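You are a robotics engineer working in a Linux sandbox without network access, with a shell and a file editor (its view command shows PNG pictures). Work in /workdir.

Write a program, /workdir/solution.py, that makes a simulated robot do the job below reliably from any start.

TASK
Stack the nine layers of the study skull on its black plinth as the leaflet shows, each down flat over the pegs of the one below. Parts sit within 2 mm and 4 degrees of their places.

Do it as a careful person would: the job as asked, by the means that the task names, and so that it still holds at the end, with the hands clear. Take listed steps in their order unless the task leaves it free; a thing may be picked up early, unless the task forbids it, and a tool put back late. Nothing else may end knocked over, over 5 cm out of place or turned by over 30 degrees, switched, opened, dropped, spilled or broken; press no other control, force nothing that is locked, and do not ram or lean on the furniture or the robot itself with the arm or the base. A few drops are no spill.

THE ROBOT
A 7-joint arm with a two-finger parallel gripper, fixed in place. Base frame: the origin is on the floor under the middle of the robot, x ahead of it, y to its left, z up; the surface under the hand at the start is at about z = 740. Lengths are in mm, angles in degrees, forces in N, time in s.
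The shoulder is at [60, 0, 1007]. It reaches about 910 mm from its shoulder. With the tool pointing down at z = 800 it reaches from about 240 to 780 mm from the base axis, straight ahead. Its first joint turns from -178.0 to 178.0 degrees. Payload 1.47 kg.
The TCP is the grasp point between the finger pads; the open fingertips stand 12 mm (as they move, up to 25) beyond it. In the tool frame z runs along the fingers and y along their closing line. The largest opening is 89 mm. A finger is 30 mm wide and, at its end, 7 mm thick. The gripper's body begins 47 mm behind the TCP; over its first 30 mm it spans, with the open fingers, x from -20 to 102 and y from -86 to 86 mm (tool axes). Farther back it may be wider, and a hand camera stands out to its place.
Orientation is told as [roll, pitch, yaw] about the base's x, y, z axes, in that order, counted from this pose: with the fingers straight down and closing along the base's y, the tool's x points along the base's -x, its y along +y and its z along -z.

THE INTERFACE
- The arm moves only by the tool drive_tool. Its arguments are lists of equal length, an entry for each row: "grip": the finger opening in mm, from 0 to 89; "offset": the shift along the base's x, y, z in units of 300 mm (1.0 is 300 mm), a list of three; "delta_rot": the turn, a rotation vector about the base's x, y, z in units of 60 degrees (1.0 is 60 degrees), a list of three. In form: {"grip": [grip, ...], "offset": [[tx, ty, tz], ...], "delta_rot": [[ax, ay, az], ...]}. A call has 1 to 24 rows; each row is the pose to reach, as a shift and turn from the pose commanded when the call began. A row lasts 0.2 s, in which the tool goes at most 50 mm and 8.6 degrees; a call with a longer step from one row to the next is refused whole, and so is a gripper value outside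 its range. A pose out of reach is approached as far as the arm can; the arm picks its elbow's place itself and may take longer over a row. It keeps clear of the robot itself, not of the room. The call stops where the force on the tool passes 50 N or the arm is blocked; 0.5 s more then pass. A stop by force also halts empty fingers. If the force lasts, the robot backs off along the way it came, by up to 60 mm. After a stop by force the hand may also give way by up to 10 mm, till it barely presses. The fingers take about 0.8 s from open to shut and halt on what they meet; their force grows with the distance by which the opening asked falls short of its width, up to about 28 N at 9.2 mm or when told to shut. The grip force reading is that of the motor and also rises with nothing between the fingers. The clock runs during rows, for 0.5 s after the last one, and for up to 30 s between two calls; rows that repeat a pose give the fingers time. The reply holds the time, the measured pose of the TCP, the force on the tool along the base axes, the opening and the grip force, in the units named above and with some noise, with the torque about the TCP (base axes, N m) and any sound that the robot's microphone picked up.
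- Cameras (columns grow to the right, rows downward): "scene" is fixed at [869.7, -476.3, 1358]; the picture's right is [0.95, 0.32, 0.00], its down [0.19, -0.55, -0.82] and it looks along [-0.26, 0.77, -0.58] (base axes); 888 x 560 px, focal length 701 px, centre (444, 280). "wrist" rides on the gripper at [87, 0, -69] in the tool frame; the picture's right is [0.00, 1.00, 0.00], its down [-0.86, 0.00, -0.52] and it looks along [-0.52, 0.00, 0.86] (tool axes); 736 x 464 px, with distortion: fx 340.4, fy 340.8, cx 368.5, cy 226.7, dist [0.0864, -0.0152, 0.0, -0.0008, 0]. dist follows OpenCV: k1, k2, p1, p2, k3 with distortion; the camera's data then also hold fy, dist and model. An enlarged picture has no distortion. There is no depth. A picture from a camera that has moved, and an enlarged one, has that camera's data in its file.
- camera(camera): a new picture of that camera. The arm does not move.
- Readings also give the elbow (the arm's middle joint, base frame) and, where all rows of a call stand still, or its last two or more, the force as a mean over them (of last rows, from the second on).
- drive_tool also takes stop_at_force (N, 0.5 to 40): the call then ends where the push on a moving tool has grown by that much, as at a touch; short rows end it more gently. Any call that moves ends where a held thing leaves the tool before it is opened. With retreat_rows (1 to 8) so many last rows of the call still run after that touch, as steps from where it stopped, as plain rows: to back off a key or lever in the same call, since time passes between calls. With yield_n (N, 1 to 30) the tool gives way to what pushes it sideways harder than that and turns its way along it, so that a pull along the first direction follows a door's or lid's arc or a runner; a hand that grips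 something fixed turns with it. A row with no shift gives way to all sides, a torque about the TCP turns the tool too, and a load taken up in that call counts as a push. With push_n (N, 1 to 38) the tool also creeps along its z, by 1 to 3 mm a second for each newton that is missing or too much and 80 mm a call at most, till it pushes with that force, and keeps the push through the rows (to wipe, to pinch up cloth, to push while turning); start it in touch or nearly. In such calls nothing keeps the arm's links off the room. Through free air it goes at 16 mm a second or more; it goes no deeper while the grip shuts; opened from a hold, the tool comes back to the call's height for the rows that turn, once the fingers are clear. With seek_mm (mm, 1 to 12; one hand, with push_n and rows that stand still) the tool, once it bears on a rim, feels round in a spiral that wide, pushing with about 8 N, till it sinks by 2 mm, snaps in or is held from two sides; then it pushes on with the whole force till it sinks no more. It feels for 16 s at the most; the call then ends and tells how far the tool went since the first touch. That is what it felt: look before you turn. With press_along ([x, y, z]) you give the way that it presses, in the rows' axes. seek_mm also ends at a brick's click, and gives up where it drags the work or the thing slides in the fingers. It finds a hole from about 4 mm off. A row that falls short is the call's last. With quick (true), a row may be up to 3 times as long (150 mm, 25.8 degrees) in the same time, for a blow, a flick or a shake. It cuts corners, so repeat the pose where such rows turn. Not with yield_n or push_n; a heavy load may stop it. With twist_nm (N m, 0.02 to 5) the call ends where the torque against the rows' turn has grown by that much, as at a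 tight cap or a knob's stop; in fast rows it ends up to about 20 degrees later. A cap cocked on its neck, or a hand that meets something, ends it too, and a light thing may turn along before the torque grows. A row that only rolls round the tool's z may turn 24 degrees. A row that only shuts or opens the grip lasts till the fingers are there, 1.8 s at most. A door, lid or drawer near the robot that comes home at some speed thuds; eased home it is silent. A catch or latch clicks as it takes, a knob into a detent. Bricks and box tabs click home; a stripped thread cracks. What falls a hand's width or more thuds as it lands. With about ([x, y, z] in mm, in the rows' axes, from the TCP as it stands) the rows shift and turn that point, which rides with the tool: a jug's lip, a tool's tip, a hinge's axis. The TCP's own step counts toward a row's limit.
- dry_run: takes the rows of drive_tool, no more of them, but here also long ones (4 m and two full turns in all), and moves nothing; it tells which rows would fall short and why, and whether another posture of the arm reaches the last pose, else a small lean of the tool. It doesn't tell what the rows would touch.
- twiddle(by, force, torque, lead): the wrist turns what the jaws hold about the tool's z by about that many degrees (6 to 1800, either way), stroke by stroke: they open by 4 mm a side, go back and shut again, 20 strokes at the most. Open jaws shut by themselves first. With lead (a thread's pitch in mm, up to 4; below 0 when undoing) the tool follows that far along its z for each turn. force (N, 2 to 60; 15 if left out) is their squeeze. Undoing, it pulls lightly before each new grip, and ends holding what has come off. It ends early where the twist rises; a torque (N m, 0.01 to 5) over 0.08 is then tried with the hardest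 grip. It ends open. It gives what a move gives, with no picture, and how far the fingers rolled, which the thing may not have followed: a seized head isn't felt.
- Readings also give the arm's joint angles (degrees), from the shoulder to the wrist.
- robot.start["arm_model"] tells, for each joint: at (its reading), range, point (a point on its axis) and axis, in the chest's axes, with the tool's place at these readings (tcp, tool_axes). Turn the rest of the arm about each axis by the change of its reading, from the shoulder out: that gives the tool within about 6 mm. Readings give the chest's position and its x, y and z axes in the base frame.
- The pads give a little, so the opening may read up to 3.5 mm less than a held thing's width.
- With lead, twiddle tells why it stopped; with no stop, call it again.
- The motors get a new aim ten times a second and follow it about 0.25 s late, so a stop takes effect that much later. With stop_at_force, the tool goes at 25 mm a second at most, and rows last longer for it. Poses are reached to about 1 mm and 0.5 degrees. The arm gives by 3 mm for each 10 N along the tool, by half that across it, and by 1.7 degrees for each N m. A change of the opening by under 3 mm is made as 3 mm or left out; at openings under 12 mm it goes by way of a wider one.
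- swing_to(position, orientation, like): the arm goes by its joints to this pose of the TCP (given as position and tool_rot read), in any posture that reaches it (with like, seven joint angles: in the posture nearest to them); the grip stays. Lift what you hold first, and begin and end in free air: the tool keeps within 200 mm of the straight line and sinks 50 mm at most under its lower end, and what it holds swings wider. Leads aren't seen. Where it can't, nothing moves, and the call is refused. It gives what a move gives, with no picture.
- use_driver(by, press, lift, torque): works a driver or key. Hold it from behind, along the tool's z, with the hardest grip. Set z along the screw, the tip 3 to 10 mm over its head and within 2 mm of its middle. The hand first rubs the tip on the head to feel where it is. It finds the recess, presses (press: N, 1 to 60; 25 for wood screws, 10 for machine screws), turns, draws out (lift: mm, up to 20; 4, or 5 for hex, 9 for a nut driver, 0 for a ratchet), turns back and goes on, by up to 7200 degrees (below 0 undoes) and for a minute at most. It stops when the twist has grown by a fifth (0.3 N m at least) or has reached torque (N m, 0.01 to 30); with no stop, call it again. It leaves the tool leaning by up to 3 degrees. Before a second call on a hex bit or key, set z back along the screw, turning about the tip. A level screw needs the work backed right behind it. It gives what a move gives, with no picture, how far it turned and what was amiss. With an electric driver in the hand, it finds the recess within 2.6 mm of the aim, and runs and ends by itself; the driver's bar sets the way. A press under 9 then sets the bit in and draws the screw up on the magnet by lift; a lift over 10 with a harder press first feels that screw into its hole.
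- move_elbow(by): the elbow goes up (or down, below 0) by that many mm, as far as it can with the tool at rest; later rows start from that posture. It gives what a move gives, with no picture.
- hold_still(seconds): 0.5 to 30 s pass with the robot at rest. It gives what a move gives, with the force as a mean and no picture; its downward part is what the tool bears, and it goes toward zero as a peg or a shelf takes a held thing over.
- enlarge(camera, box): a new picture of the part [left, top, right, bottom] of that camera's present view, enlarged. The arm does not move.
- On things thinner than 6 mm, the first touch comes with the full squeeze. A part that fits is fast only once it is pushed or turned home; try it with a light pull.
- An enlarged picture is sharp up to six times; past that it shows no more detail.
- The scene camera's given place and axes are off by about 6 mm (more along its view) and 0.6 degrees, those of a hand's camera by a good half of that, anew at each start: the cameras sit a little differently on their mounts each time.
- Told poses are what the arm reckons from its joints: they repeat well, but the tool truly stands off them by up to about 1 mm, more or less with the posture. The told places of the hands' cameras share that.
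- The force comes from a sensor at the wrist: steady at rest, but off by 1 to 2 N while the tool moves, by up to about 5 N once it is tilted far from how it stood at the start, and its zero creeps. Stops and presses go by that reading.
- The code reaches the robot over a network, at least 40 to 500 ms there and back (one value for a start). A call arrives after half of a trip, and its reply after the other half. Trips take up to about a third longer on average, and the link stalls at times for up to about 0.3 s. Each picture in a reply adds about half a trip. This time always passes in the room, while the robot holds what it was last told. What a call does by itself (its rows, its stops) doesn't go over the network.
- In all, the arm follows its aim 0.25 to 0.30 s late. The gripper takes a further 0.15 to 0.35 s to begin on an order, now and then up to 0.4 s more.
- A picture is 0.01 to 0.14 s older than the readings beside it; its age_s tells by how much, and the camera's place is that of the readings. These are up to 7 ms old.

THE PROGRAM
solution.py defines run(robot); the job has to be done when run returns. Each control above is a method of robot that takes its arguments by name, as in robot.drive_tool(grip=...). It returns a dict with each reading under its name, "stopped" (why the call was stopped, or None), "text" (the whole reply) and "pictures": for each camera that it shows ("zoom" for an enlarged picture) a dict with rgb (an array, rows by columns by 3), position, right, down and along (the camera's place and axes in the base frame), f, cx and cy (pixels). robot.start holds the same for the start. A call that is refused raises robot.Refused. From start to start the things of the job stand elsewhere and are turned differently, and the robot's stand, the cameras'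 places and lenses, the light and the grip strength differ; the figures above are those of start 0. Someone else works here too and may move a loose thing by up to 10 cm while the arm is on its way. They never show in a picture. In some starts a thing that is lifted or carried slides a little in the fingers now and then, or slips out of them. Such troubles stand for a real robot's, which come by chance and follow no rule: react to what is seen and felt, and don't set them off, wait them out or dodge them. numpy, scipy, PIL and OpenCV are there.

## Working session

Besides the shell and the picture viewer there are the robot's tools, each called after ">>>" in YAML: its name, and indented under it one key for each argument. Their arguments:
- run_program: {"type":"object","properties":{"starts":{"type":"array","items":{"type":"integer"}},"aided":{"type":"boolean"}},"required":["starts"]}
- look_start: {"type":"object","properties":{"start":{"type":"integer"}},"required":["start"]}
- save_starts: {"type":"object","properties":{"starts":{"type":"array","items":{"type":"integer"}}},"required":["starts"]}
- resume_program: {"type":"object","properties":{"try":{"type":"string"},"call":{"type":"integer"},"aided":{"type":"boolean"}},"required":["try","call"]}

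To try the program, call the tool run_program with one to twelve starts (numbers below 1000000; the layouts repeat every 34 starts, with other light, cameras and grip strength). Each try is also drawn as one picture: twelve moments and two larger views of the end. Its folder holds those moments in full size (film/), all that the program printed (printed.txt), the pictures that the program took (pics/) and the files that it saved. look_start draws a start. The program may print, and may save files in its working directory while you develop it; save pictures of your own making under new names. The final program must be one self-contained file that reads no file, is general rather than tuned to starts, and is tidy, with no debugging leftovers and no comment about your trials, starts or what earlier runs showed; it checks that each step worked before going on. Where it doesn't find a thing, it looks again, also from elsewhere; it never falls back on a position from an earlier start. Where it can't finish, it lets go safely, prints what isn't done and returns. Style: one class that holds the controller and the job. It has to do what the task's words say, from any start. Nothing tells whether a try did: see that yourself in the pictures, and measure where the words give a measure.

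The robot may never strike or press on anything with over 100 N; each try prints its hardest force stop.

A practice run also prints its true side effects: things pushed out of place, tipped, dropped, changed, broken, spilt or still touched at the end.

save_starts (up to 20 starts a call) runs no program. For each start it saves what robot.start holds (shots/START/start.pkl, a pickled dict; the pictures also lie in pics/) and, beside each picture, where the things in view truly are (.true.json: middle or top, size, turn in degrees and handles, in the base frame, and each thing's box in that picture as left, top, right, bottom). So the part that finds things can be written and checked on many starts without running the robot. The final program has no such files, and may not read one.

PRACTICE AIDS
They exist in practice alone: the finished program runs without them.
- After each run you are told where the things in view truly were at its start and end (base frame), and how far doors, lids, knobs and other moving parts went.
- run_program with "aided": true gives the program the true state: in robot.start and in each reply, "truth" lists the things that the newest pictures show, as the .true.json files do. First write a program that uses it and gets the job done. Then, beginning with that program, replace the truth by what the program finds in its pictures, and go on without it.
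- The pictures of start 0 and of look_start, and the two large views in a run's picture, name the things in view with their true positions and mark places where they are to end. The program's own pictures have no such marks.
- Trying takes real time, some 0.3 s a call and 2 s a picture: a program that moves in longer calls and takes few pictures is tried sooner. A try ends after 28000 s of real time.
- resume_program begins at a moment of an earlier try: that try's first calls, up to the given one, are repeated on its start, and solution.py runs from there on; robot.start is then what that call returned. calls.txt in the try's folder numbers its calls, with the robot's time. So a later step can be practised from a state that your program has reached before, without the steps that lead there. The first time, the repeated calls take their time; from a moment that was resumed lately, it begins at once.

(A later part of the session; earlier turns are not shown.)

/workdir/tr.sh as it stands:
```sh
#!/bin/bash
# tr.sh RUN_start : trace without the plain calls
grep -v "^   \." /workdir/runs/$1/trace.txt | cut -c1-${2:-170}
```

>>> run_program:
  starts: [1,19,33,5,22,12]
  aided: true

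```text
start 1: the program ran to its end; ended at 276 s after 138 calls; force stops 0; side effects: none; picture: runs/012_start1/film.png
truly, at the start (base frame, mm): skull plinth middle [606.0, 258.0, 751.0], turned 128.0 degrees; chin layer middle [683.0, 75.0, 757.0], turned -44.0 degrees; lower teeth layer middle [493.0, 450.0, 757.0], turned -44.0 degrees; upper teeth layer middle [888.0, 116.0, 757.0], turned -44.0 degrees; cheek layer middle [802.0, 205.0, 757.0], turned 118.0 degrees; eye layer middle [393.0, 293.0, 757.0], turned 122.0 degrees; brow layer middle [753.0, -37.0, 757.0], turned -68.0 degrees; forehead layer middle [425.0, 593.0, 757.0], turned -123.0 degrees; dome layer middle [254.0, 387.0, 756.0], turned -164.0 degrees; crown layer middle [357.0, 485.0, 762.0], turned 32.0 degrees
truly, at the end (base frame, mm): skull plinth middle [606.0, 258.0, 751.0], turned 128.0 degrees; chin layer middle [607.0, 258.0, 765.0], turned 128.0 degrees; lower teeth layer middle [601.0, 254.0, 776.0], turned 128.0 degrees; upper teeth layer middle [891.0, 116.0, 757.0], turned -44.0 degrees; cheek layer middle [802.0, 205.0, 757.0], turned 118.0 degrees; eye layer middle [393.0, 293.0, 757.0], turned 122.0 degrees; brow layer middle [753.0, -37.0, 757.0], turned -68.0 degrees; dome layer middle [254.0, 387.0, 756.0], turned -164.0 degrees; crown layer middle [357.0, 485.0, 762.0], turned 32.0 degrees; layer board middle [787.0, 97.0, 744.0], turned -44.0 degrees; skull leaflet middle [833.0, 479.0, 873.0], turned -43.0 degrees
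Trouble: the fingers did not get hold of the upper teeth layer.
Trouble: the fingers did not get hold of the upper teeth layer.
Trouble: the fingers did not get hold of the upper teeth layer.
Trouble: the fingers did not get hold of the upper teeth layer.
Trouble: the fingers did not get hold of the upper teeth layer.
Giving up. Not stacked: upper teeth, cheek, eye, brow, forehead, dome, crown.
real 260 calls 138 clock 275.7 offsets [[0.2, -0.4]]

start 19: the program ran to its end; ended at 776 s after 320 calls; force stops 0; side effects: ls layer8 is still touched; picture: runs/012_start19/film.png
truly, at the start (base frame, mm): skull plinth middle [626.0, 287.0, 751.0], turned -65.0 degrees; chin layer middle [638.0, 57.0, 757.0], turned -45.0 degrees; lower teeth layer middle [524.0, 448.0, 757.0], turned -30.0 degrees; upper teeth layer middle [877.0, 82.0, 757.0], turned 163.0 degrees; cheek layer middle [763.0, 182.0, 757.0], turned -45.0 degrees; eye layer middle [393.0, 276.0, 757.0], turned 131.0 degrees; brow layer middle [744.0, -33.0, 757.0], turned -150.0 degrees; forehead layer middle [505.0, 592.0, 754.0], turned -46.0 degrees; dome layer middle [268.0, 377.0, 756.0], turned 98.0 degrees; crown layer middle [329.0, 499.0, 762.0], turned -69.0 degrees; skull board middle [397.0, 410.0, 744.0], turned -47.0 degrees
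truly, at the end (base frame, mm): skull plinth middle [626.0, 287.0, 751.0], turned -65.0 degrees; chin layer middle [624.0, 286.0, 765.0], turned -66.0 degrees; lower teeth layer middle [631.0, 289.0, 776.0], turned -66.0 degrees; upper teeth layer middle [635.0, 291.0, 787.0], turned -65.0 degrees; cheek layer middle [639.0, 294.0, 799.0], turned -65.0 degrees; eye layer middle [642.0, 295.0, 810.0], turned -65.0 degrees; brow layer middle [641.0, 295.0, 821.0], turned -65.0 degrees; forehead layer middle [644.0, 297.0, 832.0], turned -65.0 degrees; dome layer middle [490.0, 176.0, 1213.0], turned -67.0 degrees; crown layer middle [329.0, 499.0, 762.0], turned -69.0 degrees
Trouble: the upper teeth layer has slipped out of the fingers.
Trouble: the dome layer does not lie flat in its place.
Trouble: not found: dome.
Trouble: not found: dome.
Trouble: not found: dome.
Giving up. Not stacked: dome, crown.
real 928 calls 320 clock 775.9 offsets [[-0.6, 0.4], [-0.6, 0.7], [0.7, 0.4], [1.1, -0.0], [0.7, -0.8], [0.4, -0.7], [0.7, -0.3], [0.7, -0.3], [0.7, -0.3], [0.7, -0.3]]

start 33: the program ran to its end; ended at 498 s after 254 calls; force stops 0; side effects: none; picture: runs/012_start33/film.png
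truly, at the start (base frame, mm): skull plinth middle [574.0, 352.0, 751.0], turned 152.0 degrees; chin layer middle [532.0, 93.0, 757.0], turned -45.0 degrees; lower teeth layer middle [434.0, 498.0, 757.0], turned 5.0 degrees; upper teeth layer middle [794.0, 155.0, 757.0], turned 66.0 degrees; cheek layer middle [657.0, 217.0, 757.0], turned -45.0 degrees; eye layer middle [291.0, 283.0, 757.0], turned 151.0 degrees; brow layer middle [665.0, 16.0, 757.0], turned 155.0 degrees; forehead layer middle [338.0, 665.0, 754.0], turned 65.0 degrees; dome layer middle [133.0, 452.0, 755.0], turned 54.0 degrees; crown layer middle [244.0, 493.0, 762.0], turned -176.0 degrees; layer board middle [636.0, 113.0, 744.0], turned -45.0 degrees
truly, at the end (base frame, mm): skull plinth middle [574.0, 352.0, 751.0], turned 152.0 degrees; chin layer middle [575.0, 353.0, 765.0], turned 152.0 degrees; lower teeth layer middle [571.0, 347.0, 776.0], turned 152.0 degrees; upper teeth layer middle [569.0, 343.0, 787.0], turned 152.0 degrees; cheek layer middle [567.0, 338.0, 799.0], turned 152.0 degrees; eye layer middle [565.0, 335.0, 810.0], turned 152.0 degrees; brow layer middle [566.0, 336.0, 821.0], turned 152.0 degrees; forehead layer middle [564.0, 334.0, 832.0], turned 152.0 degrees; dome layer middle [566.0, 336.0, 842.0], turned 152.0 degrees; crown layer middle [569.0, 342.0, 860.0], turned 153.0 degrees; skull leaflet middle [721.0, 537.0, 873.0], turned -46.0 degrees; layer board middle [636.0, 113.0, 744.0], turned -45.0 degrees; skull board middle [304.0, 445.0, 744.0], turned -45.0 degrees
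Trouble: the fingers did not get hold of the crown layer.
All nine layers are stacked.
real 549 calls 254 clock 498.1 offsets [[-0.1, -0.3], [-0.6, -0.8], [-0.1, -0.0], [0.8, -0.0], [-0.1, -0.7], [-0.2, 0.1], [-0.1, 0.3], [0.0, 0.1]]

start 5: the program ran to its end; ended at 516 s after 247 calls; force stops 0; side effects: none; picture: runs/012_start5/film.png
truly, at the start (base frame, mm): skull plinth middle [632.0, 298.0, 751.0], turned 105.0 degrees; chin layer middle [638.0, 57.0, 757.0], turned -45.0 degrees; lower teeth layer middle [507.0, 433.0, 757.0], turned -48.0 degrees; upper teeth layer middle [893.0, 111.0, 757.0], turned -91.0 degrees; cheek layer middle [763.0, 182.0, 757.0], turned -45.0 degrees; eye layer middle [381.0, 301.0, 757.0], turned 142.0 degrees; brow layer middle [779.0, -16.0, 757.0], turned 97.0 degrees; forehead layer middle [481.0, 592.0, 757.0], turned -1.0 degrees; dome layer middle [310.0, 541.0, 753.0], turned -119.0 degrees; crown layer middle [338.0, 413.0, 762.0], turned 60.0 degrees; skull board middle [404.0, 420.0, 744.0], turned -48.0 degrees
truly, at the end (base frame, mm): skull plinth middle [632.0, 298.0, 751.0], turned 105.0 degrees; chin layer middle [633.0, 299.0, 765.0], turned 105.0 degrees; lower teeth layer middle [626.0, 297.0, 776.0], turned 105.0 degrees; upper teeth layer middle [621.0, 296.0, 787.0], turned 105.0 degrees; cheek layer middle [617.0, 295.0, 799.0], turned 105.0 degrees; eye layer middle [614.0, 294.0, 810.0], turned 105.0 degrees; brow layer middle [615.0, 294.0, 821.0], turned 105.0 degrees; forehead layer middle [612.0, 293.0, 832.0], turned 105.0 degrees; dome layer middle [615.0, 294.0, 842.0], turned 106.0 degrees; crown layer middle [622.0, 296.0, 860.0], turned 107.0 degrees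; skull leaflet middle [795.0, 470.0, 873.0], turned -47.0 degrees; layer board middle [742.0, 78.0, 744.0], turned -45.0 degrees; skull board middle [404.0, 420.0, 744.0], turned -48.0 degrees
All nine layers are stacked.
real 574 calls 247 clock 515.5 offsets [[0.4, 0.3], [-0.1, 0.1], [0.0, 0.3], [0.7, 0.5], [1.0, 0.7], [1.3, 0.6], [0.9, 0.8], [1.8, -0.4]]

start 22: the program ran to its end; ended at 682 s after 322 calls; force stops 0; side effects: ls layer8 on the floor; picture: runs/012_start22/film.png
truly, at the start (base frame, mm): skull plinth middle [533.0, -242.0, 751.0], turned 69.0 degrees; chin layer middle [416.0, -431.0, 757.0], turned -86.0 degrees; lower teeth layer middle [571.0, -42.0, 757.0], turned -89.0 degrees; upper teeth layer middle [595.0, -537.0, 757.0], turned -86.0 degrees; cheek layer middle [591.0, -419.0, 757.0], turned -86.0 degrees; eye layer middle [397.0, -46.0, 757.0], turned -89.0 degrees; brow layer middle [420.0, -549.0, 757.0], turned -86.0 degrees; forehead layer middle [672.0, 89.0, 755.0], turned 102.0 degrees; dome layer middle [350.0, 86.0, 756.0], turned 83.0 degrees; crown layer middle [489.0, 164.0, 754.0], turned 53.0 degrees
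truly, at the end (base frame, mm): skull plinth middle [533.0, -242.0, 751.0], turned 69.0 degrees; chin layer middle [535.0, -242.0, 765.0], turned 69.0 degrees; lower teeth layer middle [527.0, -240.0, 776.0], turned 69.0 degrees; upper teeth layer middle [523.0, -238.0, 787.0], turned 69.0 degrees; cheek layer middle [518.0, -236.0, 799.0], turned 70.0 degrees; eye layer middle [515.0, -236.0, 810.0], turned 70.0 degrees; brow layer middle [516.0, -236.0, 821.0], turned 70.0 degrees; forehead layer middle [513.0, -234.0, 832.0], turned 69.0 degrees; dome layer middle [-434.0, -1375.0, 8.0], turned 106.0 degrees; crown layer middle [489.0, 164.0, 754.0], turned 53.0 degrees
Trouble: the cheek layer has slipped out of the fingers.
Trouble: the brow layer has slipped out of the fingers.
Trouble: the dome layer does not lie flat in its place.
Trouble: not found: dome.
Trouble: not found: dome.
Giving up. Not stacked: dome, crown.
real 738 calls 322 clock 682.0 offsets [[0.4, 0.1], [-0.5, 0.2], [0.7, -0.5], [0.2, -0.4], [0.2, -0.0], [0.8, -1.1], [0.1, -0.2], [0.1, -0.2], [0.1, -0.2]]

start 12: the program ran to its end; ended at 418 s after 244 calls; force stops 0; side effects: none; picture: runs/012_start12/film.png
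truly, at the start (base frame, mm): skull plinth middle [361.0, -228.0, 751.0], turned -86.0 degrees; chin layer middle [379.0, -405.0, 757.0], turned -92.0 degrees; lower teeth layer middle [558.0, -84.0, 757.0], turned -31.0 degrees; upper teeth layer middle [584.0, -544.0, 757.0], turned 179.0 degrees; cheek layer middle [555.0, -411.0, 757.0], turned -92.0 degrees; eye layer middle [418.0, -24.0, 757.0], turned -5.0 degrees; brow layer middle [371.0, -523.0, 757.0], turned -92.0 degrees; forehead layer middle [606.0, 130.0, 754.0], turned -93.0 degrees; dome layer middle [308.0, 59.0, 756.0], turned -90.0 degrees; crown layer middle [415.0, 164.0, 754.0], turned -71.0 degrees; skull board middle [430.0, 0.0, 744.0], turned -90.0 degrees; skull leaflet middle [767.0, -315.0, 873.0], turned -93.0 degrees
truly, at the end (base frame, mm): skull plinth middle [361.0, -228.0, 751.0], turned -86.0 degrees; chin layer middle [387.0, -400.0, 757.0], turned -80.0 degrees; lower teeth layer middle [558.0, -84.0, 757.0], turned -31.0 degrees; upper teeth layer middle [584.0, -544.0, 757.0], turned 179.0 degrees; cheek layer middle [555.0, -411.0, 757.0], turned -92.0 degrees; eye layer middle [418.0, -24.0, 757.0], turned -5.0 degrees; brow layer middle [371.0, -523.0, 757.0], turned -92.0 degrees; forehead layer middle [606.0, 130.0, 754.0], turned -93.0 degrees; dome layer middle [308.0, 59.0, 756.0], turned -90.0 degrees; layer board middle [465.0, -467.0, 744.0], turned -92.0 degrees; skull leaflet middle [767.0, -315.0, 873.0], turned -93.0 degrees; skull board middle [430.0, 0.0, 744.0], turned -90.0 degrees
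Trouble: the chin layer does not go over the pegs.
Trouble: the chin layer does not go over the pegs.
Trouble: the chin layer does not go over the pegs.
Trouble: the chin layer does not go over the pegs.
Trouble: the chin layer does not go over the pegs.
Giving up. Not stacked: chin, lower teeth, upper teeth, cheek, eye, brow, forehead, dome, crown.
real 420 calls 244 clock 418.0 offsets []
```

```bash
cd /workdir && ./tr.sh 012_start1 | tail -60; echo; grep -n -A12 "PICK upper" runs/012_start1/trace.txt | head -60 | cut -c1-220
```

```text
 M 2 sight eye sup 0.92 sc 0.92 vs guess [3.23, -2.0, 0.03][-0.19, -0.01, 0.0] z 746.08 tilt 0.44
 M 3 sight eye sup 0.99 sc 0.97 vs guess [-4.77, -0.24, 0.22][0.11, 0.02, -0.01] z 746.34 tilt 0.47
 M 4 sight eye sup 0.96 sc 0.96 vs guess [2.85, -2.19, -0.02][-0.04, -0.02, -0.06] z 746.29 tilt 0.44
MOUNT [1.23, 1.4, 0.0][-0.25, 0.32, -0.72]
 M 5 calibrate_height plinth sup 0.95 sc 0.95 vs guess [-3.31, -3.53, -2.4][-0.0, 0.19, 0.62] z 752.40 tilt 0.19
MOUNT [1.23, 1.4, -3.6][-0.25, 0.32, -0.72]
PICK chin
 M 6 sight chin sup 0.98 sc 0.98 vs guess [-2.14, 5.17, 3.43][1.17, 0.02, 0.85] z 748.44 tilt 0.81
 HOLD x 22 pitch 0 open 86 cost 0.0 firm True direct True r/roll [ 616. -140.]
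 feel_down left 0.13 xy [-0.14 -0.01]
 M 7 measure_held chin sup 0.78 sc 0.62 vs guess [-0.35, 0.07, 0.57][-0.09, 0.1, -0.13] z 817.09 tilt 0.65
 M 8 measure_stack plinth sup 0.85 sc 0.72 vs guess [0.23, -1.33, 0.0][-0.0, 0.0, 0.1] z 756.00 tilt 0.00
 M 9 measure_held chin sup 0.98 sc 0.78 vs guess [-0.06, 0.03, -0.3][0.08, 0.07, 0.02] z 766.52 tilt 0.33
 feel_down left 9.55 xy [ 0.73 -0.28]
 M 10 measure_held chin sup 0.78 sc 0.63 vs guess [0.1, -0.02, 0.18][-0.02, 0.13, -0.04] z 816.49 tilt 0.11
 M 11 measure_stack plinth sup 0.86 sc 0.73 vs guess [-0.06, 0.09, 0.0][-0.0, 0.0, 0.01] z 756.00 tilt 0.00
 M 12 measure_held chin sup 0.98 sc 0.78 vs guess [-0.38, 0.21, 0.12][0.06, 0.07, 0.16] z 767.16 tilt 0.21
 feel_down left 9.57 xy [ 0.74 -0.07]
 M 13 measure_held chin sup 0.80 sc 0.64 vs guess [0.29, -0.36, -0.09][-0.11, 0.11, -0.11] z 816.07 tilt 0.23
 M 14 measure_stack plinth sup 0.85 sc 0.73 vs guess [0.1, -0.07, 0.0][-0.0, 0.0, -0.0] z 756.00 tilt 0.00
 M 15 measure_held chin sup 0.97 sc 0.78 vs guess [-0.37, 0.15, 0.24][0.07, 0.06, 0.07] z 766.89 tilt 0.20
 feel_down left 2.86 xy [-0.98  0.34]
 M 16 is_seated chin sup 0.91 sc 0.91 vs guess [-0.32, 0.76, 0.49][-0.32, 0.03, -0.01] z 756.49 tilt 0.33
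 M 17 is_seated plinth sup 0.94 sc 0.94 vs guess [-0.21, 0.43, -0.0][0.0, -0.0, -0.06] z 756.48 tilt 0.32
 SEATED chin True [0.21, -0.43, 0.0][-0.0, 0.0, 0.06]
PICK lower teeth
 M 18 sight lower teeth sup 0.99 sc 0.53 vs guess [1.51, 4.3, 2.92][0.43, 0.27, 0.62] z 748.63 tilt 0.15
 HOLD x -16.5 pitch 0 open 18 cost 5.1 firm True direct True r/roll [650.  -0.]
 feel_down left -0.06 xy [0.09 0.29]
 M 19 measure_held lower teeth sup 0.83 sc 0.30 vs guess [0.53, 0.18, 0.18][0.04, -0.09, 1.19] z 827.44 tilt 0.32
 M 20 measure_stack chin sup 0.99 sc 0.99 vs guess [-0.02, 1.52, 1.36][0.15, 0.26, -0.17] z 757.36 tilt 0.30
 M 21 measure_held lower teeth sup 0.90 sc 0.32 vs guess [-0.25, -0.03, -0.19][-0.01, 0.18, 0.01] z 779.40 tilt 0.42
 feel_down left 2.05 xy [ 0.77 -0.38]
 M 22 is_seated lower teeth sup 0.97 sc 0.97 vs guess [-0.53, 0.24, -1.04][-0.24, 0.15, -0.02] z 767.52 tilt 0.28
 M 23 is_seated plinth sup 0.91 sc 0.86 vs guess [0.09, -0.32, -0.01][-0.0, -0.0, 0.11] z 756.29 tilt 0.28
 SEATED lower teeth True [-0.09, 0.34, 0.01][0.0, 0.0, -0.11]
PICK upper teeth
 M 24 sight upper teeth sup 0.95 sc 0.74 vs guess [3.56, 1.85, 3.18][0.36, 0.33, 0.59] z 747.01 tilt 0.16
 HOLD x 24.0 pitch 36 open 22 cost 48.2 firm True direct False r/roll [799.  40.]
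 feel_down left 5.07 xy [ 0.81 -0.14]
TROUBLE
PICK upper teeth
 M 25 sight upper teeth sup 0.95 sc 0.69 vs guess [-0.49, -0.57, -0.36][0.3, -0.19, -0.05] z 746.65 tilt 0.25
 HOLD x 8 pitch 30 open 18 cost 76.6 firm False direct False r/roll [822.  -1.]
 feel_down left 0.25 xy [0.14 0.37]
TROUBLE
PICK upper teeth
 M 26 sight upper teeth sup 0.98 sc 0.45 vs guess [-0.03, 0.58, -0.58][0.11, 0.0, 0.1] z 746.08 tilt 0.32
 HOLD x -30 pitch 42 open 18 cost 86.8 firm False direct False r/roll [846.  -3.]
 feel_down left 0.26 xy [-0.17  0.71]
TROUBLE
PICK upper teeth
 M 27 sight upper teeth sup 0.94 sc 0.78 vs guess [-0.74, 0.72, 0.78][-0.29, 0.24, 0.16] z 746.85 tilt 0.06
 HOLD x 24.0 pitch 30 open 24 cost 97.5 firm True direct False r/roll [802.  40.]
 feel_down left 5.05 xy [ 0.76 -0.65]
TROUBLE
PICK upper teeth
 M 28 sight upper teeth sup 0.94 sc 0.68 vs guess [-0.33, -0.75, -0.24][0.19, -0.26, -0.13] z 746.62 tilt 0.26
 HOLD x 8 pitch 30 open 18 cost 126.6 firm False direct False r/roll [823.  -1.]
 feel_down left -0.12 xy [0.37 0.46]

113:PICK upper teeth
114-   . 96 drive 17 201.1 [855.7, 88.0, 818.3] [-0.5, 35.8, -135.0] F [0.3, -0.3, -0.6] w 22.3 q [-8, 66, 19, 53, 14, 39, -58]  mean force: [0.29, -0.22, -0.73]
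115- M 24 sight upper teeth sup 0.95 sc 0.74 vs guess [3.56, 1.85, 3.18][0.36, 0.33, 0.59] z 747.01 tilt 0.16
116- HOLD x 24.0 pitch 36 open 22 cost 48.2 firm True direct False r/roll [799.  40.]
117-   . 98 drive 4 202.8 [855.1, 83.9, 794.1] [0.0, 36.0, -133.9] F [0.5, -0.1, -0.8] w 22.3 q [-9, 68, 20, 53, 14, 37, -60]  mean force: [0.5, -0.11, -0.58]
118-   . 99 drive 4 204.3 [855.3, 83.8, 794.0] [-0.3, 35.7, -134.2] F [0.4, -0.1, -0.6] w 22.3 q [-8, 68, 20, 52, 14, 38, -60]  mean force: [0.46, -0.18, -0.64]
119-   . 100 drive 4 205.7 [854.3, 83.8, 793.8] [-0.2, 36.1, -134.0] F [0.5, -0.3, -0.4] w 22.3 q [-9, 68, 20, 53, 14, 37, -61]  mean force: [0.44, -0.31, -0.47]
120-   . 101 drive 15 209.2 [855.7, 83.8, 784.1] [-0.1, 36.4, -134.0] F [0.1, -0.2, 0.2] w 22.3 q [-9, 70, 21, 52, 14, 36, -61] stopped in row 14: the force on the tool changed by as much as was asked; the commanded pose
121- feel_down left 5.07 xy [ 0.81 -0.14]
122-   . 102 drive 1 210.0 [855.7, 83.9, 784.1] [0.0, 36.4, -134.0] F [0.1, -0.2, -0.1] w 22.3 q [-9, 70, 21, 52, 14, 36, -61]  mean force: [0.18, -0.13, 0.0]
123-TROUBLE
124-   . 103 drive 6 211.8 [855.7, 83.9, 809.2] [0.0, 36.4, -133.9] F [0.4, -0.3, -0.8] w 22.3 q [-9, 67, 20, 54, 14, 38, -60]  mean force: [0.37, -0.23, -0.71]
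125:PICK upper teeth
126-   . 104 drive 15 215.5 [874.7, 105.6, 829.2] [-0.3, 29.9, -174.2] F [0.4, -0.2, -0.6] w 18.4 q [11, 66, -8, 49, 9, 36, -2]  mean force: [0.42, -0.19, -0.63]
127- M 25 sight upper teeth sup 0.95 sc 0.69 vs guess [-0.49, -0.57, -0.36][0.3, -0.19, -0.05] z 746.65 tilt 0.25
128- HOLD x 8 pitch 30 open 18 cost 76.6 firm False direct False r/roll [822.  -1.]
129-   . 106 drive 4 217.2 [875.0, 107.0, 802.7] [0.2, 29.8, -173.9] F [0.4, -0.3, -0.7] w 18.4 q [11, 69, -8, 47, 9, 34, -2]  mean force: [0.4, -0.25, -0.72]
130-   . 107 drive 4 218.7 [875.1, 106.9, 801.9] [0.6, 30.2, -173.9] F [0.3, -0.1, -0.7] w 18.4 q [12, 69, -8, 48, 9, 33, -1]  mean force: [0.39, -0.19, -0.65]
131-   . 108 drive 4 220.1 [874.4, 106.7, 802.5] [-0.1, 29.7, -174.2] F [0.3, -0.1, -0.7] w 18.4 q [11, 69, -8, 48, 9, 34, -2]  mean force: [0.34, -0.27, -0.68]
132-   . 109 drive 15 223.7 [874.9, 107.2, 787.6] [0.5, 29.9, -173.9] F [0.3, -0.5, -0.6] w 18.4 q [11, 71, -8, 47, 9, 33, -1]  mean force: [0.23, -0.4, -0.62]
133- feel_down left 0.25 xy [0.14 0.37]
134-   . 110 drive 1 225.2 [874.9, 107.3, 788.0] [0.5, 29.9, -173.9] F [0.0, -0.2, 0.1] w 0.0 q [11, 71, -8, 47, 9, 33, -1]  mean force: [0.12, -0.4, -0.32]
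135-   . 111 drive 1 226.4 [874.7, 107.1, 786.8] [0.5, 29.9, -173.9] F [0.4, -0.3, -0.6] w 18.0 q [11, 71, -8, 47, 9, 33, -1]  mean force: [0.15, -0.33, -0.22]
136-TROUBLE
137-   . 112 drive 6 228.2 [874.8, 107.1, 811.5] [0.5, 29.9, -173.9] F [0.3, -0.3, -0.8] w 18.0 q [11, 68, -8, 48, 8, 34, -1]  mean force: [0.3, -0.37, -0.75]
138:PICK upper teeth
139-   . 113 drive 8 230.5 [895.3, 133.6, 829.9] [0.4, 41.8, -173.9] F [0.5, -0.3, -0.7] w 18.0 q [14, 68, -9, 53, 8, 18, 1]  mean force: [0.4, -0.31, -0.75]
140- M 26 sight upper teeth sup 0.98 sc 0.45 vs guess [-0.03, 0.58, -0.58][0.11, 0.0, 0.1] z 746.08 tilt 0.32
141- HOLD x -30 pitch 42 open 18 cost 86.8 firm False direct False r/roll [846.  -3.]
142-   . 115 drive 4 232.2 [896.0, 132.8, 800.7] [0.5, 42.4, -173.8] F [0.5, -0.4, -0.7] w 18.0 q [14, 72, -9, 52, 8, 15, 1]  mean force: [0.44, -0.35, -0.53]
143-   . 116 drive 4 233.6 [895.7, 133.6, 800.8] [0.2, 41.8, -173.5] F [0.2, -0.4, -0.7] w 18.0 q [13, 72, -8, 51, 8, 16, 0]  mean force: [0.33, -0.42, -0.67]
144-   . 117 drive 4 235.1 [895.5, 133.0, 801.0] [0.5, 41.9, -174.0] F [0.3, -0.2, -0.7] w 18.0 q [14, 72, -9, 51, 8, 16, 1]  mean force: [0.45, -0.24, -0.72]
145-   . 118 drive 15 238.7 [895.4, 133.9, 786.4] [0.4, 41.9, -173.6] F [0.3, -0.4, -0.6] w 18.0 q [14, 74, -8, 50, 8, 15, 1]  mean force: [0.4, -0.3, -0.58]
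146- feel_down left 0.26 xy [-0.17  0.71]
147-   . 119 drive 1 240.1 [895.5, 133.9, 786.5] [0.4, 41.9, -173.6] F [0.4, -0.3, -0.6] w 0.0 q [14, 74, -8, 50, 8, 15, 1]  mean force: [0.41, -0.33, -0.6]
148-   . 120 drive 1 241.5 [895.5, 133.9, 786.5] [0.4, 41.9, -173.6] F [0.3, -0.4, -0.6] w 18.0 q [14, 74, -8, 50, 8, 15, 1]  mean force: [0.41, -0.32, -0.55]
149-TROUBLE
150-   . 121 drive 6 243.4 [895.4, 133.2, 811.5] [0.4, 41.9, -173.6] F [0.4, -0.3, -0.9] w 18.0 q [14, 70, -8, 52, 8, 16, 0]  mean force: [0.37, -0.28, -0.75]
151:PICK upper teeth
152-   . 122 drive 18 247.6 [856.8, 86.7, 820.5] [0.2, 29.8, -133.9] F [0.4, -0.2, -0.7] w 24.0 q [-5, 70, 18, 42, 6, 48, -52]  mean force: [0.24, -0.16, -0.65]
153- M 27 sight upper teeth sup 0.94 sc 0.78 vs guess [-0.74, 0.72, 0.78][-0.29, 0.24, 0.16] z 746.85 tilt 0.06
154- HOLD x 24.0 pitch 30 open 24 cost 97.5 firm True direct False r/roll [802.  40.]
155-   . 124 drive 4 249.3 [857.5, 85.6, 793.7] [0.0, 30.1, -133.7] F [0.1, -0.1, -0.7] w 24.0 q [-5, 73, 18, 41, 6, 47, -53]  mean force: [0.15, -0.13, -0.5]
156-   . 125 drive 4 250.8 [857.7, 85.5, 793.4] [0.0, 30.2, -134.2] F [0.2, -0.2, -0.5] w 24.0 q [-5, 73, 18, 41, 6, 46, -52]  mean force: [0.24, -0.26, -0.55]
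157-   . 126 drive 4 252.2 [857.9, 86.6, 794.5] [0.2, 29.9, -133.5] F [0.1, -0.2, -0.7] w 24.0 q [-5, 74, 18, 40, 6, 47, -53]  mean force: [0.2, -0.26, -0.63]
158-   . 127 drive 15 255.7 [858.6, 85.2, 784.0] [-0.3, 30.3, -133.8] F [-0.1, -0.2, 0.4] w 24.0 q [-5, 76, 19, 38, 6, 47, -53] stopped in row 14: the force on the tool changed by as much as was asked; the commanded pose
159- feel_down left 5.05 xy [ 0.76 -0.65]
160-   . 128 drive 1 256.7 [858.7, 85.2, 784.1] [-0.3, 30.3, -133.7] F [0.0, -0.2, 0.0] w 24.0 q [-5, 76, 19, 38, 6, 47, -53]  mean force: [-0.07, -0.14, 0.06]
161-TROUBLE
162-   . 129 drive 6 258.5 [858.9, 85.5, 808.9] [-0.3, 30.3, -133.7] F [0.1, -0.5, -0.5] w 24.0 q [-5, 73, 19, 39, 6, 49, -52]  mean force: [0.16, -0.44, -0.67]
163:PICK upper teeth
164-   . 130 drive 16 262.4 [876.5, 106.1, 829.4] [0.0, 29.9, -173.9] F [0.2, -0.3, -0.7] w 18.0 q [9, 67, -4, 47, 3, 36, 0]  mean force: [0.24, -0.32, -0.74]
165- M 28 sight upper teeth sup 0.94 sc 0.68 vs guess [-0.33, -0.75, -0.24][0.19, -0.26, -0.13] z 746.62 tilt 0.26
166- HOLD x 8 pitch 30 open 18 cost 126.6 firm False direct False r/roll [823.  -1.]
167-   . 132 drive 4 264.1 [875.9, 107.4, 802.0] [0.3, 30.1, -173.7] F [0.3, -0.3, -0.4] w 18.0 q [9, 69, -4, 48, 3, 33, 0]  mean force: [0.32, -0.31, -0.3]
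168-   . 133 drive 4 265.6 [875.5, 107.2, 802.7] [0.0, 29.6, -174.3] F [0.4, -0.4, -0.7] w 18.0 q [9, 70, -4, 47, 3, 34, 1]  mean force: [0.31, -0.39, -0.61]
169-   . 134 drive 4 267.0 [875.8, 107.3, 802.3] [0.3, 30.3, -173.6] F [0.2, -0.2, -0.6] w 18.0 q [9, 69, -4, 48, 3, 33, 0]  mean force: [0.33, -0.18, -0.66]
170-   . 135 drive 15 270.6 [876.3, 107.7, 787.2] [0.5, 29.8, -173.5] F [0.2, -0.2, -0.5] w 18.0 q [9, 72, -4, 46, 3, 33, 1]  mean force: [0.24, -0.24, -0.54]
171- feel_down left -0.12 xy [0.37 0.46]
172-   . 136 drive 1 272.2 [876.3, 107.8, 787.7] [0.5, 29.9, -173.5] F [0.2, -0.2, 0.4] w 0.0 q [9, 71, -4, 46, 3, 33, 1]  mean force: [0.17, -0.27, 0.0]
```

```bash
cd /workdir && ./tr.sh 012_start12 | head -70
```

```text
SURVEY {'plint': 0.5, 'chin': 0.78, 'lower': 0.95, 'upper': 0.82, 'cheek': 0.86, 'eye': 0.99, 'brow': 0.72, 'foreh': 0.9, 'dome': 0.5, 'crown': 0.5}
SURVEY {'plint': 0.72, 'chin': 0.87, 'lower': 0.95, 'upper': 0.82, 'cheek': 0.86, 'eye': 0.99, 'brow': 0.72, 'foreh': 0.9, 'dome': 0.57, 'crown': 0.5}
SURVEY {'plint': 0.72, 'chin': 0.87, 'lower': 0.95, 'upper': 0.82, 'cheek': 0.86, 'eye': 0.99, 'brow': 0.72, 'foreh': 0.92, 'dome': 1.0, 'crown': 1.0}
SURVEY {'plint': 0.72, 'chin': 0.87, 'lower': 0.95, 'upper': 0.92, 'cheek': 0.93, 'eye': 0.99, 'brow': 0.77, 'foreh': 0.92, 'dome': 1.0, 'crown': 1.0}
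SURVEY {'plint': 0.72, 'chin': 0.87, 'lower': 0.95, 'upper': 0.92, 'cheek': 0.93, 'eye': 0.99, 'brow': 0.77, 'foreh': 0.92, 'dome': 1.0, 'crown': 1.0}
SURVEY {'plint': 0.72, 'chin': 0.87, 'lower': 0.95, 'upper': 0.92, 'cheek': 0.93, 'eye': 0.99, 'brow': 0.77, 'foreh': 0.92, 'dome': 1.0, 'crown': 1.0}
SURVEY {'plint': 0.75, 'chin': 0.91, 'lower': 0.95, 'upper': 0.92, 'cheek': 0.93, 'eye': 0.99, 'brow': 0.95, 'foreh': 0.92, 'dome': 1.0, 'crown': 1.0}
LEAFLET [671.37, -308.17, 742.79][-1.81, -59.7, -3.3]
 M 0 sight lower teeth sup 0.97 sc 0.97 vs guess [0.16, -2.17, -1.81][1.67, 2.46, 0.02] z 744.54 tilt 0.38
 M 1 sight lower teeth sup 0.97 sc 0.97 vs guess [-1.79, -0.63, 0.02][0.12, 0.05, 0.02] z 744.57 tilt 0.32
 M 2 sight lower teeth sup 0.95 sc 0.95 vs guess [-3.91, 3.77, 0.13][0.11, -0.05, -0.0] z 744.71 tilt 0.22
 M 3 sight lower teeth sup 0.96 sc 0.96 vs guess [7.86, 1.52, -0.13][0.01, -0.1, -0.03] z 744.54 tilt 0.13
 M 4 sight lower teeth sup 0.97 sc 0.97 vs guess [-4.17, 3.09, -0.03][0.21, -0.19, -0.04] z 744.51 tilt 0.16
MOUNT [3.18, -1.64, 0.0][0.18, 0.43, -0.04]
 M 5 calibrate_height plinth sup 0.71 sc 0.71 vs guess [4.52, 3.37, -6.88][0.07, -1.51, 0.89] z 752.94 tilt 1.51
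MOUNT [3.18, -1.64, -3.06][0.18, 0.43, -0.04]
PICK chin
 M 6 sight chin sup 0.98 sc 0.98 vs guess [7.09, 6.97, -0.0][-0.14, 0.52, 0.38] z 747.48 tilt 0.38
 HOLD x 22 pitch 0 open 86 cost 0.0 firm True direct True r/roll [507.  51.]
 feel_down left -0.17 xy [ 0.8  -0.08]
 M 7 measure_held chin sup 0.91 sc 0.79 vs guess [-0.29, 0.35, -0.4][-0.09, -0.13, -0.13] z 815.85 tilt 0.49
 M 8 measure_stack plinth sup 0.79 sc 0.40 vs guess [1.43, -1.52, 0.0][-0.0, -0.0, -0.58] z 756.00 tilt 0.00
 M 9 measure_held chin sup 0.97 sc 0.83 vs guess [0.4, 0.41, 0.34][0.08, 0.0, 0.04] z 766.88 tilt 0.22
 feel_down left 8.54 xy [ 0.1  -0.15]
 M 10 measure_held chin sup 0.91 sc 0.79 vs guess [-0.17, -0.39, -0.02][-0.0, 0.16, -0.11] z 815.67 tilt 0.26
 M 11 measure_stack plinth sup 0.79 sc 0.41 vs guess [0.24, -0.18, 0.0][-0.0, -0.0, 0.03] z 756.00 tilt 0.00
 M 12 measure_held chin sup 0.97 sc 0.84 vs guess [0.01, 0.03, 0.1][-0.0, 0.1, 0.07] z 767.29 tilt 0.50
 feel_down left 8.32 xy [0.7  0.18]
 M 13 measure_held chin sup 0.92 sc 0.79 vs guess [-0.02, -0.04, 0.43][0.02, 0.38, -0.03] z 815.87 tilt 0.44
 M 14 measure_stack plinth sup 0.78 sc 0.40 vs guess [0.02, -0.06, 0.0][-0.0, -0.0, -0.01] z 756.00 tilt 0.00
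 M 15 measure_held chin sup 0.97 sc 0.84 vs guess [0.22, 0.2, -0.31][-0.04, 0.06, 0.1] z 766.64 tilt 0.10
 feel_down left 8.28 xy [ 0.79 -0.2 ]
TROUBLE
SET ASIDE
 feel_down left 11.38 xy [ 0.8 -0.4]
PICK chin
 M 16 sight chin sup 0.99 sc 0.99 vs guess [-0.32, -0.27, 0.24][-0.28, 0.33, -0.08] z 747.62 tilt 0.39
 HOLD x 22 pitch 0 open 86 cost 0.0 firm True direct True r/roll [510.  62.]
 feel_down left -0.0 xy [-0.47 -0.24]
 M 17 measure_held chin sup 0.92 sc 0.79 vs guess [0.28, 0.27, -0.26][0.07, -0.25, 0.07] z 816.34 tilt 0.32
 M 18 measure_stack plinth sup 0.81 sc 0.44 vs guess [0.02, -0.01, 0.0][-0.0, 0.0, 0.07] z 756.00 tilt 0.00
 M 19 measure_held chin sup 0.97 sc 0.84 vs guess [-0.11, 0.03, 0.13][-0.05, 0.11, 0.05] z 766.76 tilt 0.45
 feel_down left 8.61 xy [ 0.16 -0.56]
 M 20 measure_held chin sup 0.91 sc 0.78 vs guess [-0.0, 0.37, 0.08][0.04, 0.31, 0.02] z 816.43 tilt 0.42
 M 21 measure_stack plinth sup 0.81 sc 0.45 vs guess [0.12, 0.32, 0.0][-0.0, 0.0, 0.07] z 756.00 tilt 0.00
 M 22 measure_held chin sup 0.97 sc 0.83 vs guess [0.14, -0.32, 0.09][-0.05, 0.11, -0.01] z 767.12 tilt 0.09
 feel_down left 8.42 xy [ 0.07 -0.28]
 M 23 measure_held chin sup 0.91 sc 0.78 vs guess [0.01, 0.18, -0.13][-0.05, 0.19, -0.04] z 816.75 tilt 0.37
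 M 24 measure_stack plinth sup 0.78 sc 0.43 vs guess [0.03, -0.07, 0.0][-0.0, 0.0, -0.09] z 756.00 tilt 0.00
 M 25 measure_held chin sup 0.97 sc 0.84 vs guess [0.05, -0.11, 0.44][0.11, 0.06, 0.09] z 766.83 tilt 0.26
 feel_down left 8.43 xy [ 0.26 -0.77]
TROUBLE
SET ASIDE
 feel_down left 11.6 xy [-0.3 -0.6]
PICK chin
 M 26 sight chin sup 0.99 sc 0.99 vs guess [-0.45, -0.46, -0.2][-0.37, 0.68, -0.1] z 747.39 tilt 0.39
 HOLD x 22 pitch 0 open 86 cost 0.0 firm True direct True r/roll [511.  62.]
 feel_down left 0.02 xy [0.26 0.03]
 M 27 measure_held chin sup 0.92 sc 0.79 vs guess [0.42, 0.32, 0.06][0.02, -0.21, -0.01] z 815.74 tilt 0.19
 M 28 measure_stack plinth sup 0.76 sc 0.40 vs guess [0.02, -0.04, 0.0][-0.0, -0.0, -0.03] z 756.00 tilt 0.00
 M 29 measure_held chin sup 0.97 sc 0.84 vs guess [-0.33, 0.06, -0.07][-0.01, 0.08, 0.07] z 767.14 tilt 0.16
 feel_down left 8.4 xy [0.43 0.2 ]
 M 30 measure_held chin sup 0.92 sc 0.79 vs guess [0.21, 0.13, 0.28][0.06, 0.38, -0.1] z 816.39 tilt 0.70
 M 31 measure_stack plinth sup 0.78 sc 0.42 vs guess [-0.24, -0.19, 0.0][-0.0, -0.0, -0.01] z 756.00 tilt 0.00
 M 32 measure_held chin sup 0.97 sc 0.84 vs guess [-0.21, -0.02, -0.09][-0.09, 0.12, 0.08] z 766.37 tilt 0.39
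 feel_down left 8.09 xy [ 0.64 -0.44]
 M 33 measure_held chin sup 0.92 sc 0.79 vs guess [0.12, -0.12, 0.36][0.04, 0.43, -0.02] z 815.37 tilt 0.76
 M 34 measure_stack plinth sup 0.76 sc 0.40 vs guess [0.11, 0.28, 0.0][-0.0, -0.0, 0.03] z 756.00 tilt 0.00
 M 35 measure_held chin sup 0.97 sc 0.83 vs guess [-0.08, 0.34, 0.03][0.04, 0.12, 0.0] z 767.14 tilt 0.31
 feel_down left 8.47 xy [0.1  0.05]
```

```bash
cd /workdir && grep -A45 "PICK dome" runs/012_start19/trace.txt | cut -c1-220; echo; grep -A45 "PICK dome" runs/012_start22/trace.txt | cut -c1-220
```

```text
PICK dome
   . 219 drive 22 512.9 [332.6, 383.2, 834.5] [0.3, -0.3, -18.4] F [-0.1, 0.3, 0.4] w 17.6 q [18, 14, 37, 127, -13, 42, -98]  
   . 220 drive 8 515.4 [279.1, 378.1, 811.9] [-1.2, 0.6, 7.3] F [-0.2, 0.2, 0.4] w 17.6 q [17, 13, 43, 133, -14, 39, -117]  mean force: [-0.25, 0.19, 0.18]
 M 55 sight dome sup 1.00 sc 0.90 vs guess [-1.97, 0.11, 5.6][1.09, -0.57, 0.3] z 747.99 tilt 0.32
 HOLD x 9.3 pitch 0 open 18 cost 6.1 firm True direct True r/roll [435. 128.]
   . 222 drive 4 517.9 [277.5, 378.5, 791.9] [-0.4, 0.3, 8.0] F [-0.3, 0.4, 0.2] w 17.6 q [18, 16, 41, 135, -18, 35, -115]  mean force: [-0.25, 0.44, 0.24]
   . 223 drive 4 519.6 [277.2, 377.1, 791.8] [-0.3, 0.3, 8.0] F [-0.4, 0.0, 0.4] w 17.6 q [18, 15, 41, 135, -18, 35, -115]  mean force: [-0.33, 0.14, 0.28]
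   . 224 drive 4 521.4 [277.1, 378.3, 790.7] [-0.1, -0.2, 8.1] F [-0.4, 0.1, 0.1] w 17.6 q [18, 15, 41, 135, -18, 34, -114]  mean force: [-0.33, 0.29, 0.18]
   . 225 drive 14 525.1 [277.6, 377.3, 776.5] [-0.3, 0.3, 8.1] F [-0.3, 0.2, 0.3] w 17.6 q [19, 18, 39, 135, -21, 33, -113]  mean force: [-0.41, 0.11, 0.24]
 feel_down left 0.07 xy [ 0.44 -0.37]
   . 226 drive 1 526.6 [277.6, 377.4, 776.5] [-0.3, 0.2, 8.1] F [-0.4, 0.3, 0.4] w 14.7 q [19, 18, 39, 135, -21, 33, -113]  mean force: [-0.49, 0.17, 0.31]
   . 227 drive 6 528.8 [277.6, 377.6, 792.4] [-0.3, 0.2, 8.1] F [-0.3, 0.2, -0.1] w 14.7 q [18, 15, 42, 135, -18, 35, -115]  mean force: [-0.36, 0.22, -0.18]
   . 228 drive 22 534.1 [635.5, 234.0, 905.1] [-0.3, 0.2, -134.5] F [-0.3, 0.5, -0.2] w 14.7 q [15, 33, 10, 82, -5, 65, -20]  
   . 229 drive 7 536.5 [680.3, 186.0, 921.9] [-0.1, 0.2, -154.8] F [-0.5, 0.2, 0.0] w 14.7 q [13, 38, 5, 71, -3, 71, -7]  mean force: [-0.4, 0.32, -0.09]
 M 56 measure_held dome sup 0.92 sc 0.53 vs guess [0.74, -0.19, -0.56][-0.18, -0.32, -0.17] z 892.83 tilt 0.31
 M 57 measure_stack forehead sup 0.98 sc 0.98 vs guess [0.21, -0.36, -0.2][-0.12, -0.12, -0.29] z 822.40 tilt 0.17
   . 232 drive 7 540.2 [632.0, 290.8, 873.6] [0.0, 0.1, -154.8] F [-0.3, 0.2, -0.1] w 14.7 q [22, 39, 6, 78, -4, 64, 4]  mean force: [-0.4, 0.31, -0.07]
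 M 58 measure_held dome sup 0.82 sc 0.47 vs guess [0.13, 0.16, 0.5][0.25, 0.07, -0.1] z 845.01 tilt 0.21
   . 234 drive 4 542.6 [631.6, 290.7, 872.8] [0.0, 0.5, -155.2] F [-0.2, 0.4, 0.0] w 14.7 q [22, 38, 6, 78, -4, 63, 5]  mean force: [-0.25, 0.23, -0.08]
   . 235 drive 4 544.4 [632.9, 291.1, 873.6] [0.0, 0.5, -154.7] F [-0.4, 0.3, -0.2] w 14.7 q [22, 39, 6, 78, -5, 63, 4]  mean force: [-0.5, 0.25, -0.14]
   . 236 drive 4 546.1 [631.6, 290.0, 873.1] [0.1, 0.0, -155.0] F [-0.5, 0.3, -0.2] w 14.7 q [22, 39, 6, 78, -4, 64, 4]  mean force: [-0.39, 0.32, -0.1]
   . 237 drive 13 549.6 [632.7, 291.2, 862.4] [-0.4, 0.4, -155.0] F [-0.5, 0.3, 4.1] w 14.7 q [22, 39, 6, 79, -4, 62, 4]  mean force: [-0.61, 0.29, 3.88]
 feel_down left 2.25 xy [0.46 0.45]
   . 238 drive 1 551.3 [632.5, 290.9, 859.6] [-0.4, 0.3, -155.0] F [-1.0, 0.1, 1.8] w 17.3 q [22, 40, 6, 79, -4, 62, 4]  mean force: [-0.87, 0.16, 3.07]
   . 239 drive 6 553.5 [632.6, 291.2, 877.0] [-0.4, 0.4, -155.0] F [-0.3, 0.3, -0.3] w 17.3 q [22, 38, 7, 78, -4, 64, 4]  mean force: [-0.3, 0.31, -0.2]
   T moved dome [641.0, 296.0, 842.0] -65.0 -> [642.0, 296.0, 859.0] -65.0 0
   . 240 drive 8 556.1 [634.5, 291.4, 963.6] [0.0, 10.0, -154.9] F [-0.4, 0.5, 0.1] w 32.0 q [22, 27, 7, 84, -4, 59, 4]  mean force: [-0.44, 0.5, -0.1]
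   T moved dome [642.0, 296.0, 859.0] -65.0 -> [646.0, 297.0, 948.0] -65.0 9
 M 59 is_seated dome NONE
 SEATED dome False [0.73, -0.29, -0.01][0.0, 0.01, 0.08]
TROUBLE
   . 242 drive 6 558.9 [634.4, 291.5, 988.7] [0.0, 10.1, -154.9] F [-0.5, 0.5, 0.0] w 32.3 q [22, 26, 7, 81, -4, 63, 4]  mean force: [-0.35, 0.47, -0.15]
   T moved dome [646.0, 297.0, 948.0] -65.0 -> [646.0, 297.0, 973.0] -65.0 9
   . 243 drive 6 561.1 [634.8, 291.4, 963.3] [0.0, 9.8, -155.3] F [-0.1, 0.1, -0.1] w 32.6 q [22, 27, 7, 84, -4, 59, 5]  mean force: [-0.22, 0.36, -0.12]
   T moved dome [646.0, 297.0, 973.0] -65.0 -> [647.0, 297.0, 948.0] -65.0 9
 M 60 is_seated dome NONE
 SEATED dome False [0.73, -0.29, -0.01][0.0, 0.01, 0.08]
LOCATE dome
   . 245 drive 7 564.2 [640.7, 295.1, 944.7] [0.3, 0.0, -153.1] F [-0.2, 0.6, 0.1] w 33.3 q [23, 39, 7, 66, -5, 76, 2]  mean force: [-0.38, 0.33, -0.2]
   T moved dome [646.0, 297.0, 948.0] -65.0 -> [650.0, 300.0, 928.0] -63.0 1
 M 61 locate dome NONE
 M 62 locate dome NONE
 M 63 locate dome NONE
 M 64 locate dome NONE
 M 65 locate dome NONE
 M 66 locate dome NONE

PICK dome
   . 249 drive 18 521.7 [359.3, 86.3, 811.8] [0.4, 0.3, 172.5] F [0.0, -0.2, 0.6] w 18.1 q [7, -13, 10, 160, 4, 33, 21]  mean force: [0.01, -0.24, 0.45]
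 M 57 sight dome sup 1.00 sc 0.89 vs guess [0.71, -1.15, 7.15][-0.04, 0.5, 0.53] z 748.37 tilt 0.28
 HOLD x 9.3 pitch 0 open 18 cost 6.1 firm True direct True r/roll [311. -23.]
   . 251 drive 4 523.5 [359.5, 84.3, 791.8] [0.1, -0.2, 172.7] F [0.0, 0.2, 0.3] w 18.1 q [6, -9, 10, 161, 3, 28, 21]  mean force: [0.08, -0.06, 0.21]
   . 252 drive 4 525.0 [359.5, 84.3, 791.4] [0.1, -0.1, 172.8] F [0.2, -0.2, 0.3] w 18.1 q [6, -9, 10, 161, 3, 28, 21]  mean force: [0.01, -0.2, 0.38]
   . 253 drive 4 526.4 [359.9, 85.3, 792.2] [0.3, -0.3, 172.7] F [-0.1, -0.3, 0.4] w 18.1 q [6, -9, 10, 160, 3, 29, 21]  mean force: [0.01, -0.22, 0.47]
   . 254 drive 15 530.1 [359.7, 84.7, 776.7] [0.3, -0.4, 173.2] F [-0.3, -0.3, 0.4] w 18.1 q [6, -6, 10, 161, 2, 25, 21]  mean force: [-0.23, -0.16, 0.59]
 feel_down left -0.1 xy [0.05 0.12]
   . 255 drive 1 531.4 [359.8, 84.7, 776.7] [0.3, -0.4, 173.2] F [-0.2, -0.2, 0.5] w 14.9 q [6, -6, 10, 161, 2, 25, 21]  mean force: [-0.2, -0.1, 0.49]
   . 256 drive 6 533.2 [360.0, 83.9, 791.8] [0.3, -0.4, 173.2] F [0.1, -0.1, -0.4] w 14.9 q [6, -9, 10, 161, 3, 29, 20]  mean force: [-0.08, -0.25, 0.02]
   . 257 drive 16 537.1 [564.3, -131.0, 923.4] [0.1, -0.1, 160.0] F [0.0, -0.4, 0.2] w 14.9 q [-10, 12, -5, 109, 1, 59, 5]  mean force: [0.04, -0.13, 0.07]
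 M 58 measure_held dome sup 0.92 sc 0.52 vs guess [0.1, 0.05, -0.24][0.03, -0.02, 0.05] z 894.78 tilt 0.13
 M 59 measure_stack forehead sup 0.97 sc 0.97 vs guess [-0.36, 0.41, -0.09][0.01, 0.06, -0.03] z 823.72 tilt 0.06
   . 260 drive 7 539.8 [525.6, -239.5, 873.6] [-0.1, -0.3, 160.0] F [0.2, 0.1, 0.3] w 14.9 q [-18, 16, -9, 112, 3, 52, -10]  mean force: [0.26, 0.13, 0.18]
 M 60 measure_held dome sup 0.93 sc 0.53 vs guess [0.17, 0.02, 0.03][-0.06, 0.05, -0.05] z 845.04 tilt 0.21
   . 262 drive 4 541.5 [525.4, -238.8, 875.3] [-0.1, -0.2, 159.9] F [-0.1, -0.1, -0.1] w 14.9 q [-18, 16, -9, 112, 3, 52, -10]  mean force: [0.1, -0.28, -0.24]
   . 263 drive 4 543.0 [524.9, -239.3, 873.8] [0.1, -0.3, 159.9] F [0.3, -0.3, 0.0] w 14.9 q [-18, 16, -10, 112, 3, 52, -9]  mean force: [0.1, -0.1, 0.01]
   . 264 drive 4 544.4 [524.8, -238.7, 875.0] [0.3, 0.1, 160.0] F [0.1, 0.1, 0.0] w 14.9 q [-18, 16, -10, 113, 3, 51, -9]  mean force: [0.13, -0.08, -0.02]
   . 265 drive 14 547.9 [525.2, -239.3, 863.1] [0.2, -0.3, 160.0] F [-0.4, -0.2, 3.2] w 14.9 q [-18, 17, -9, 113, 3, 50, -10]  mean force: [-0.31, -0.32, 2.23]
 feel_down left 1.6 xy [ 0.06 -0.26]
   . 266 drive 1 549.4 [525.2, -238.5, 861.4] [0.1, -0.4, 160.0] F [0.1, -0.1, 0.6] w 17.3 q [-18, 18, -9, 113, 4, 50, -10]  mean force: [-0.35, -0.01, 2.23]
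   . 267 drive 6 551.2 [525.1, -239.1, 878.5] [0.1, -0.3, 160.0] F [0.2, -0.1, 0.1] w 17.3 q [-18, 16, -10, 112, 3, 52, -9]  mean force: [0.26, -0.12, -0.03]
   T moved dome [516.0, -235.0, 843.0] 69.0 -> [517.0, -236.0, 860.0] 69.0 0
   . 268 drive 8 553.5 [531.5, -241.2, 964.5] [-0.2, 10.1, 160.0] F [-0.4, -0.2, 0.1] w 34.0 q [-18, 5, -10, 115, 3, 51, -9]  mean force: [-0.07, 0.03, 0.22]
   T moved dome [517.0, -236.0, 860.0] 69.0 -> [525.0, -240.0, 945.0] 70.0 9
 M 61 is_seated dome NONE
 SEATED dome False [0.08, -0.17, -0.0][-0.0, 0.0, 0.2]
TROUBLE
   . 270 drive 6 555.6 [531.9, -241.5, 989.9] [-0.2, 10.2, 159.9] F [0.2, 0.1, 0.3] w 35.6 q [-18, 3, -10, 112, 3, 54, -9]  mean force: [-0.15, 0.11, 0.23]
   T moved dome [526.0, -240.0, 946.0] 70.0 -> [526.0, -240.0, 970.0] 70.0 10
   . 271 drive 6 557.5 [531.6, -241.3, 964.7] [0.0, 9.8, 159.7] F [0.1, 0.0, 0.3] w 36.7 q [-18, 5, -10, 114, 3, 51, -9]  mean force: [-0.12, -0.1, 0.16]
   T moved dome [526.0, -240.0, 970.0] 70.0 -> [525.0, -240.0, 946.0] 70.0 10
 M 62 is_seated dome NONE
 SEATED dome False [0.08, -0.17, -0.0][-0.0, 0.0, 0.2]
LOCATE dome
   . 273 drive 8 560.0 [516.5, -236.8, 944.2] [0.2, 0.2, 152.6] F [0.0, 0.0, 0.3] w 39.2 q [-18, 10, -10, 109, 2, 61, -1]  mean force: [-0.02, -0.06, 0.1]
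   T moved dome [525.0, -240.0, 945.0] 70.0 -> [508.0, -234.0, 927.0] 63.0 1
 M 63 locate dome NONE
 M 64 locate dome NONE
 M 65 locate dome NONE
 M 66 locate dome NONE
 M 67 locate dome NONE
 M 68 locate dome NONE
 M 69 locate dome NONE
 M 70 locate dome NONE
```

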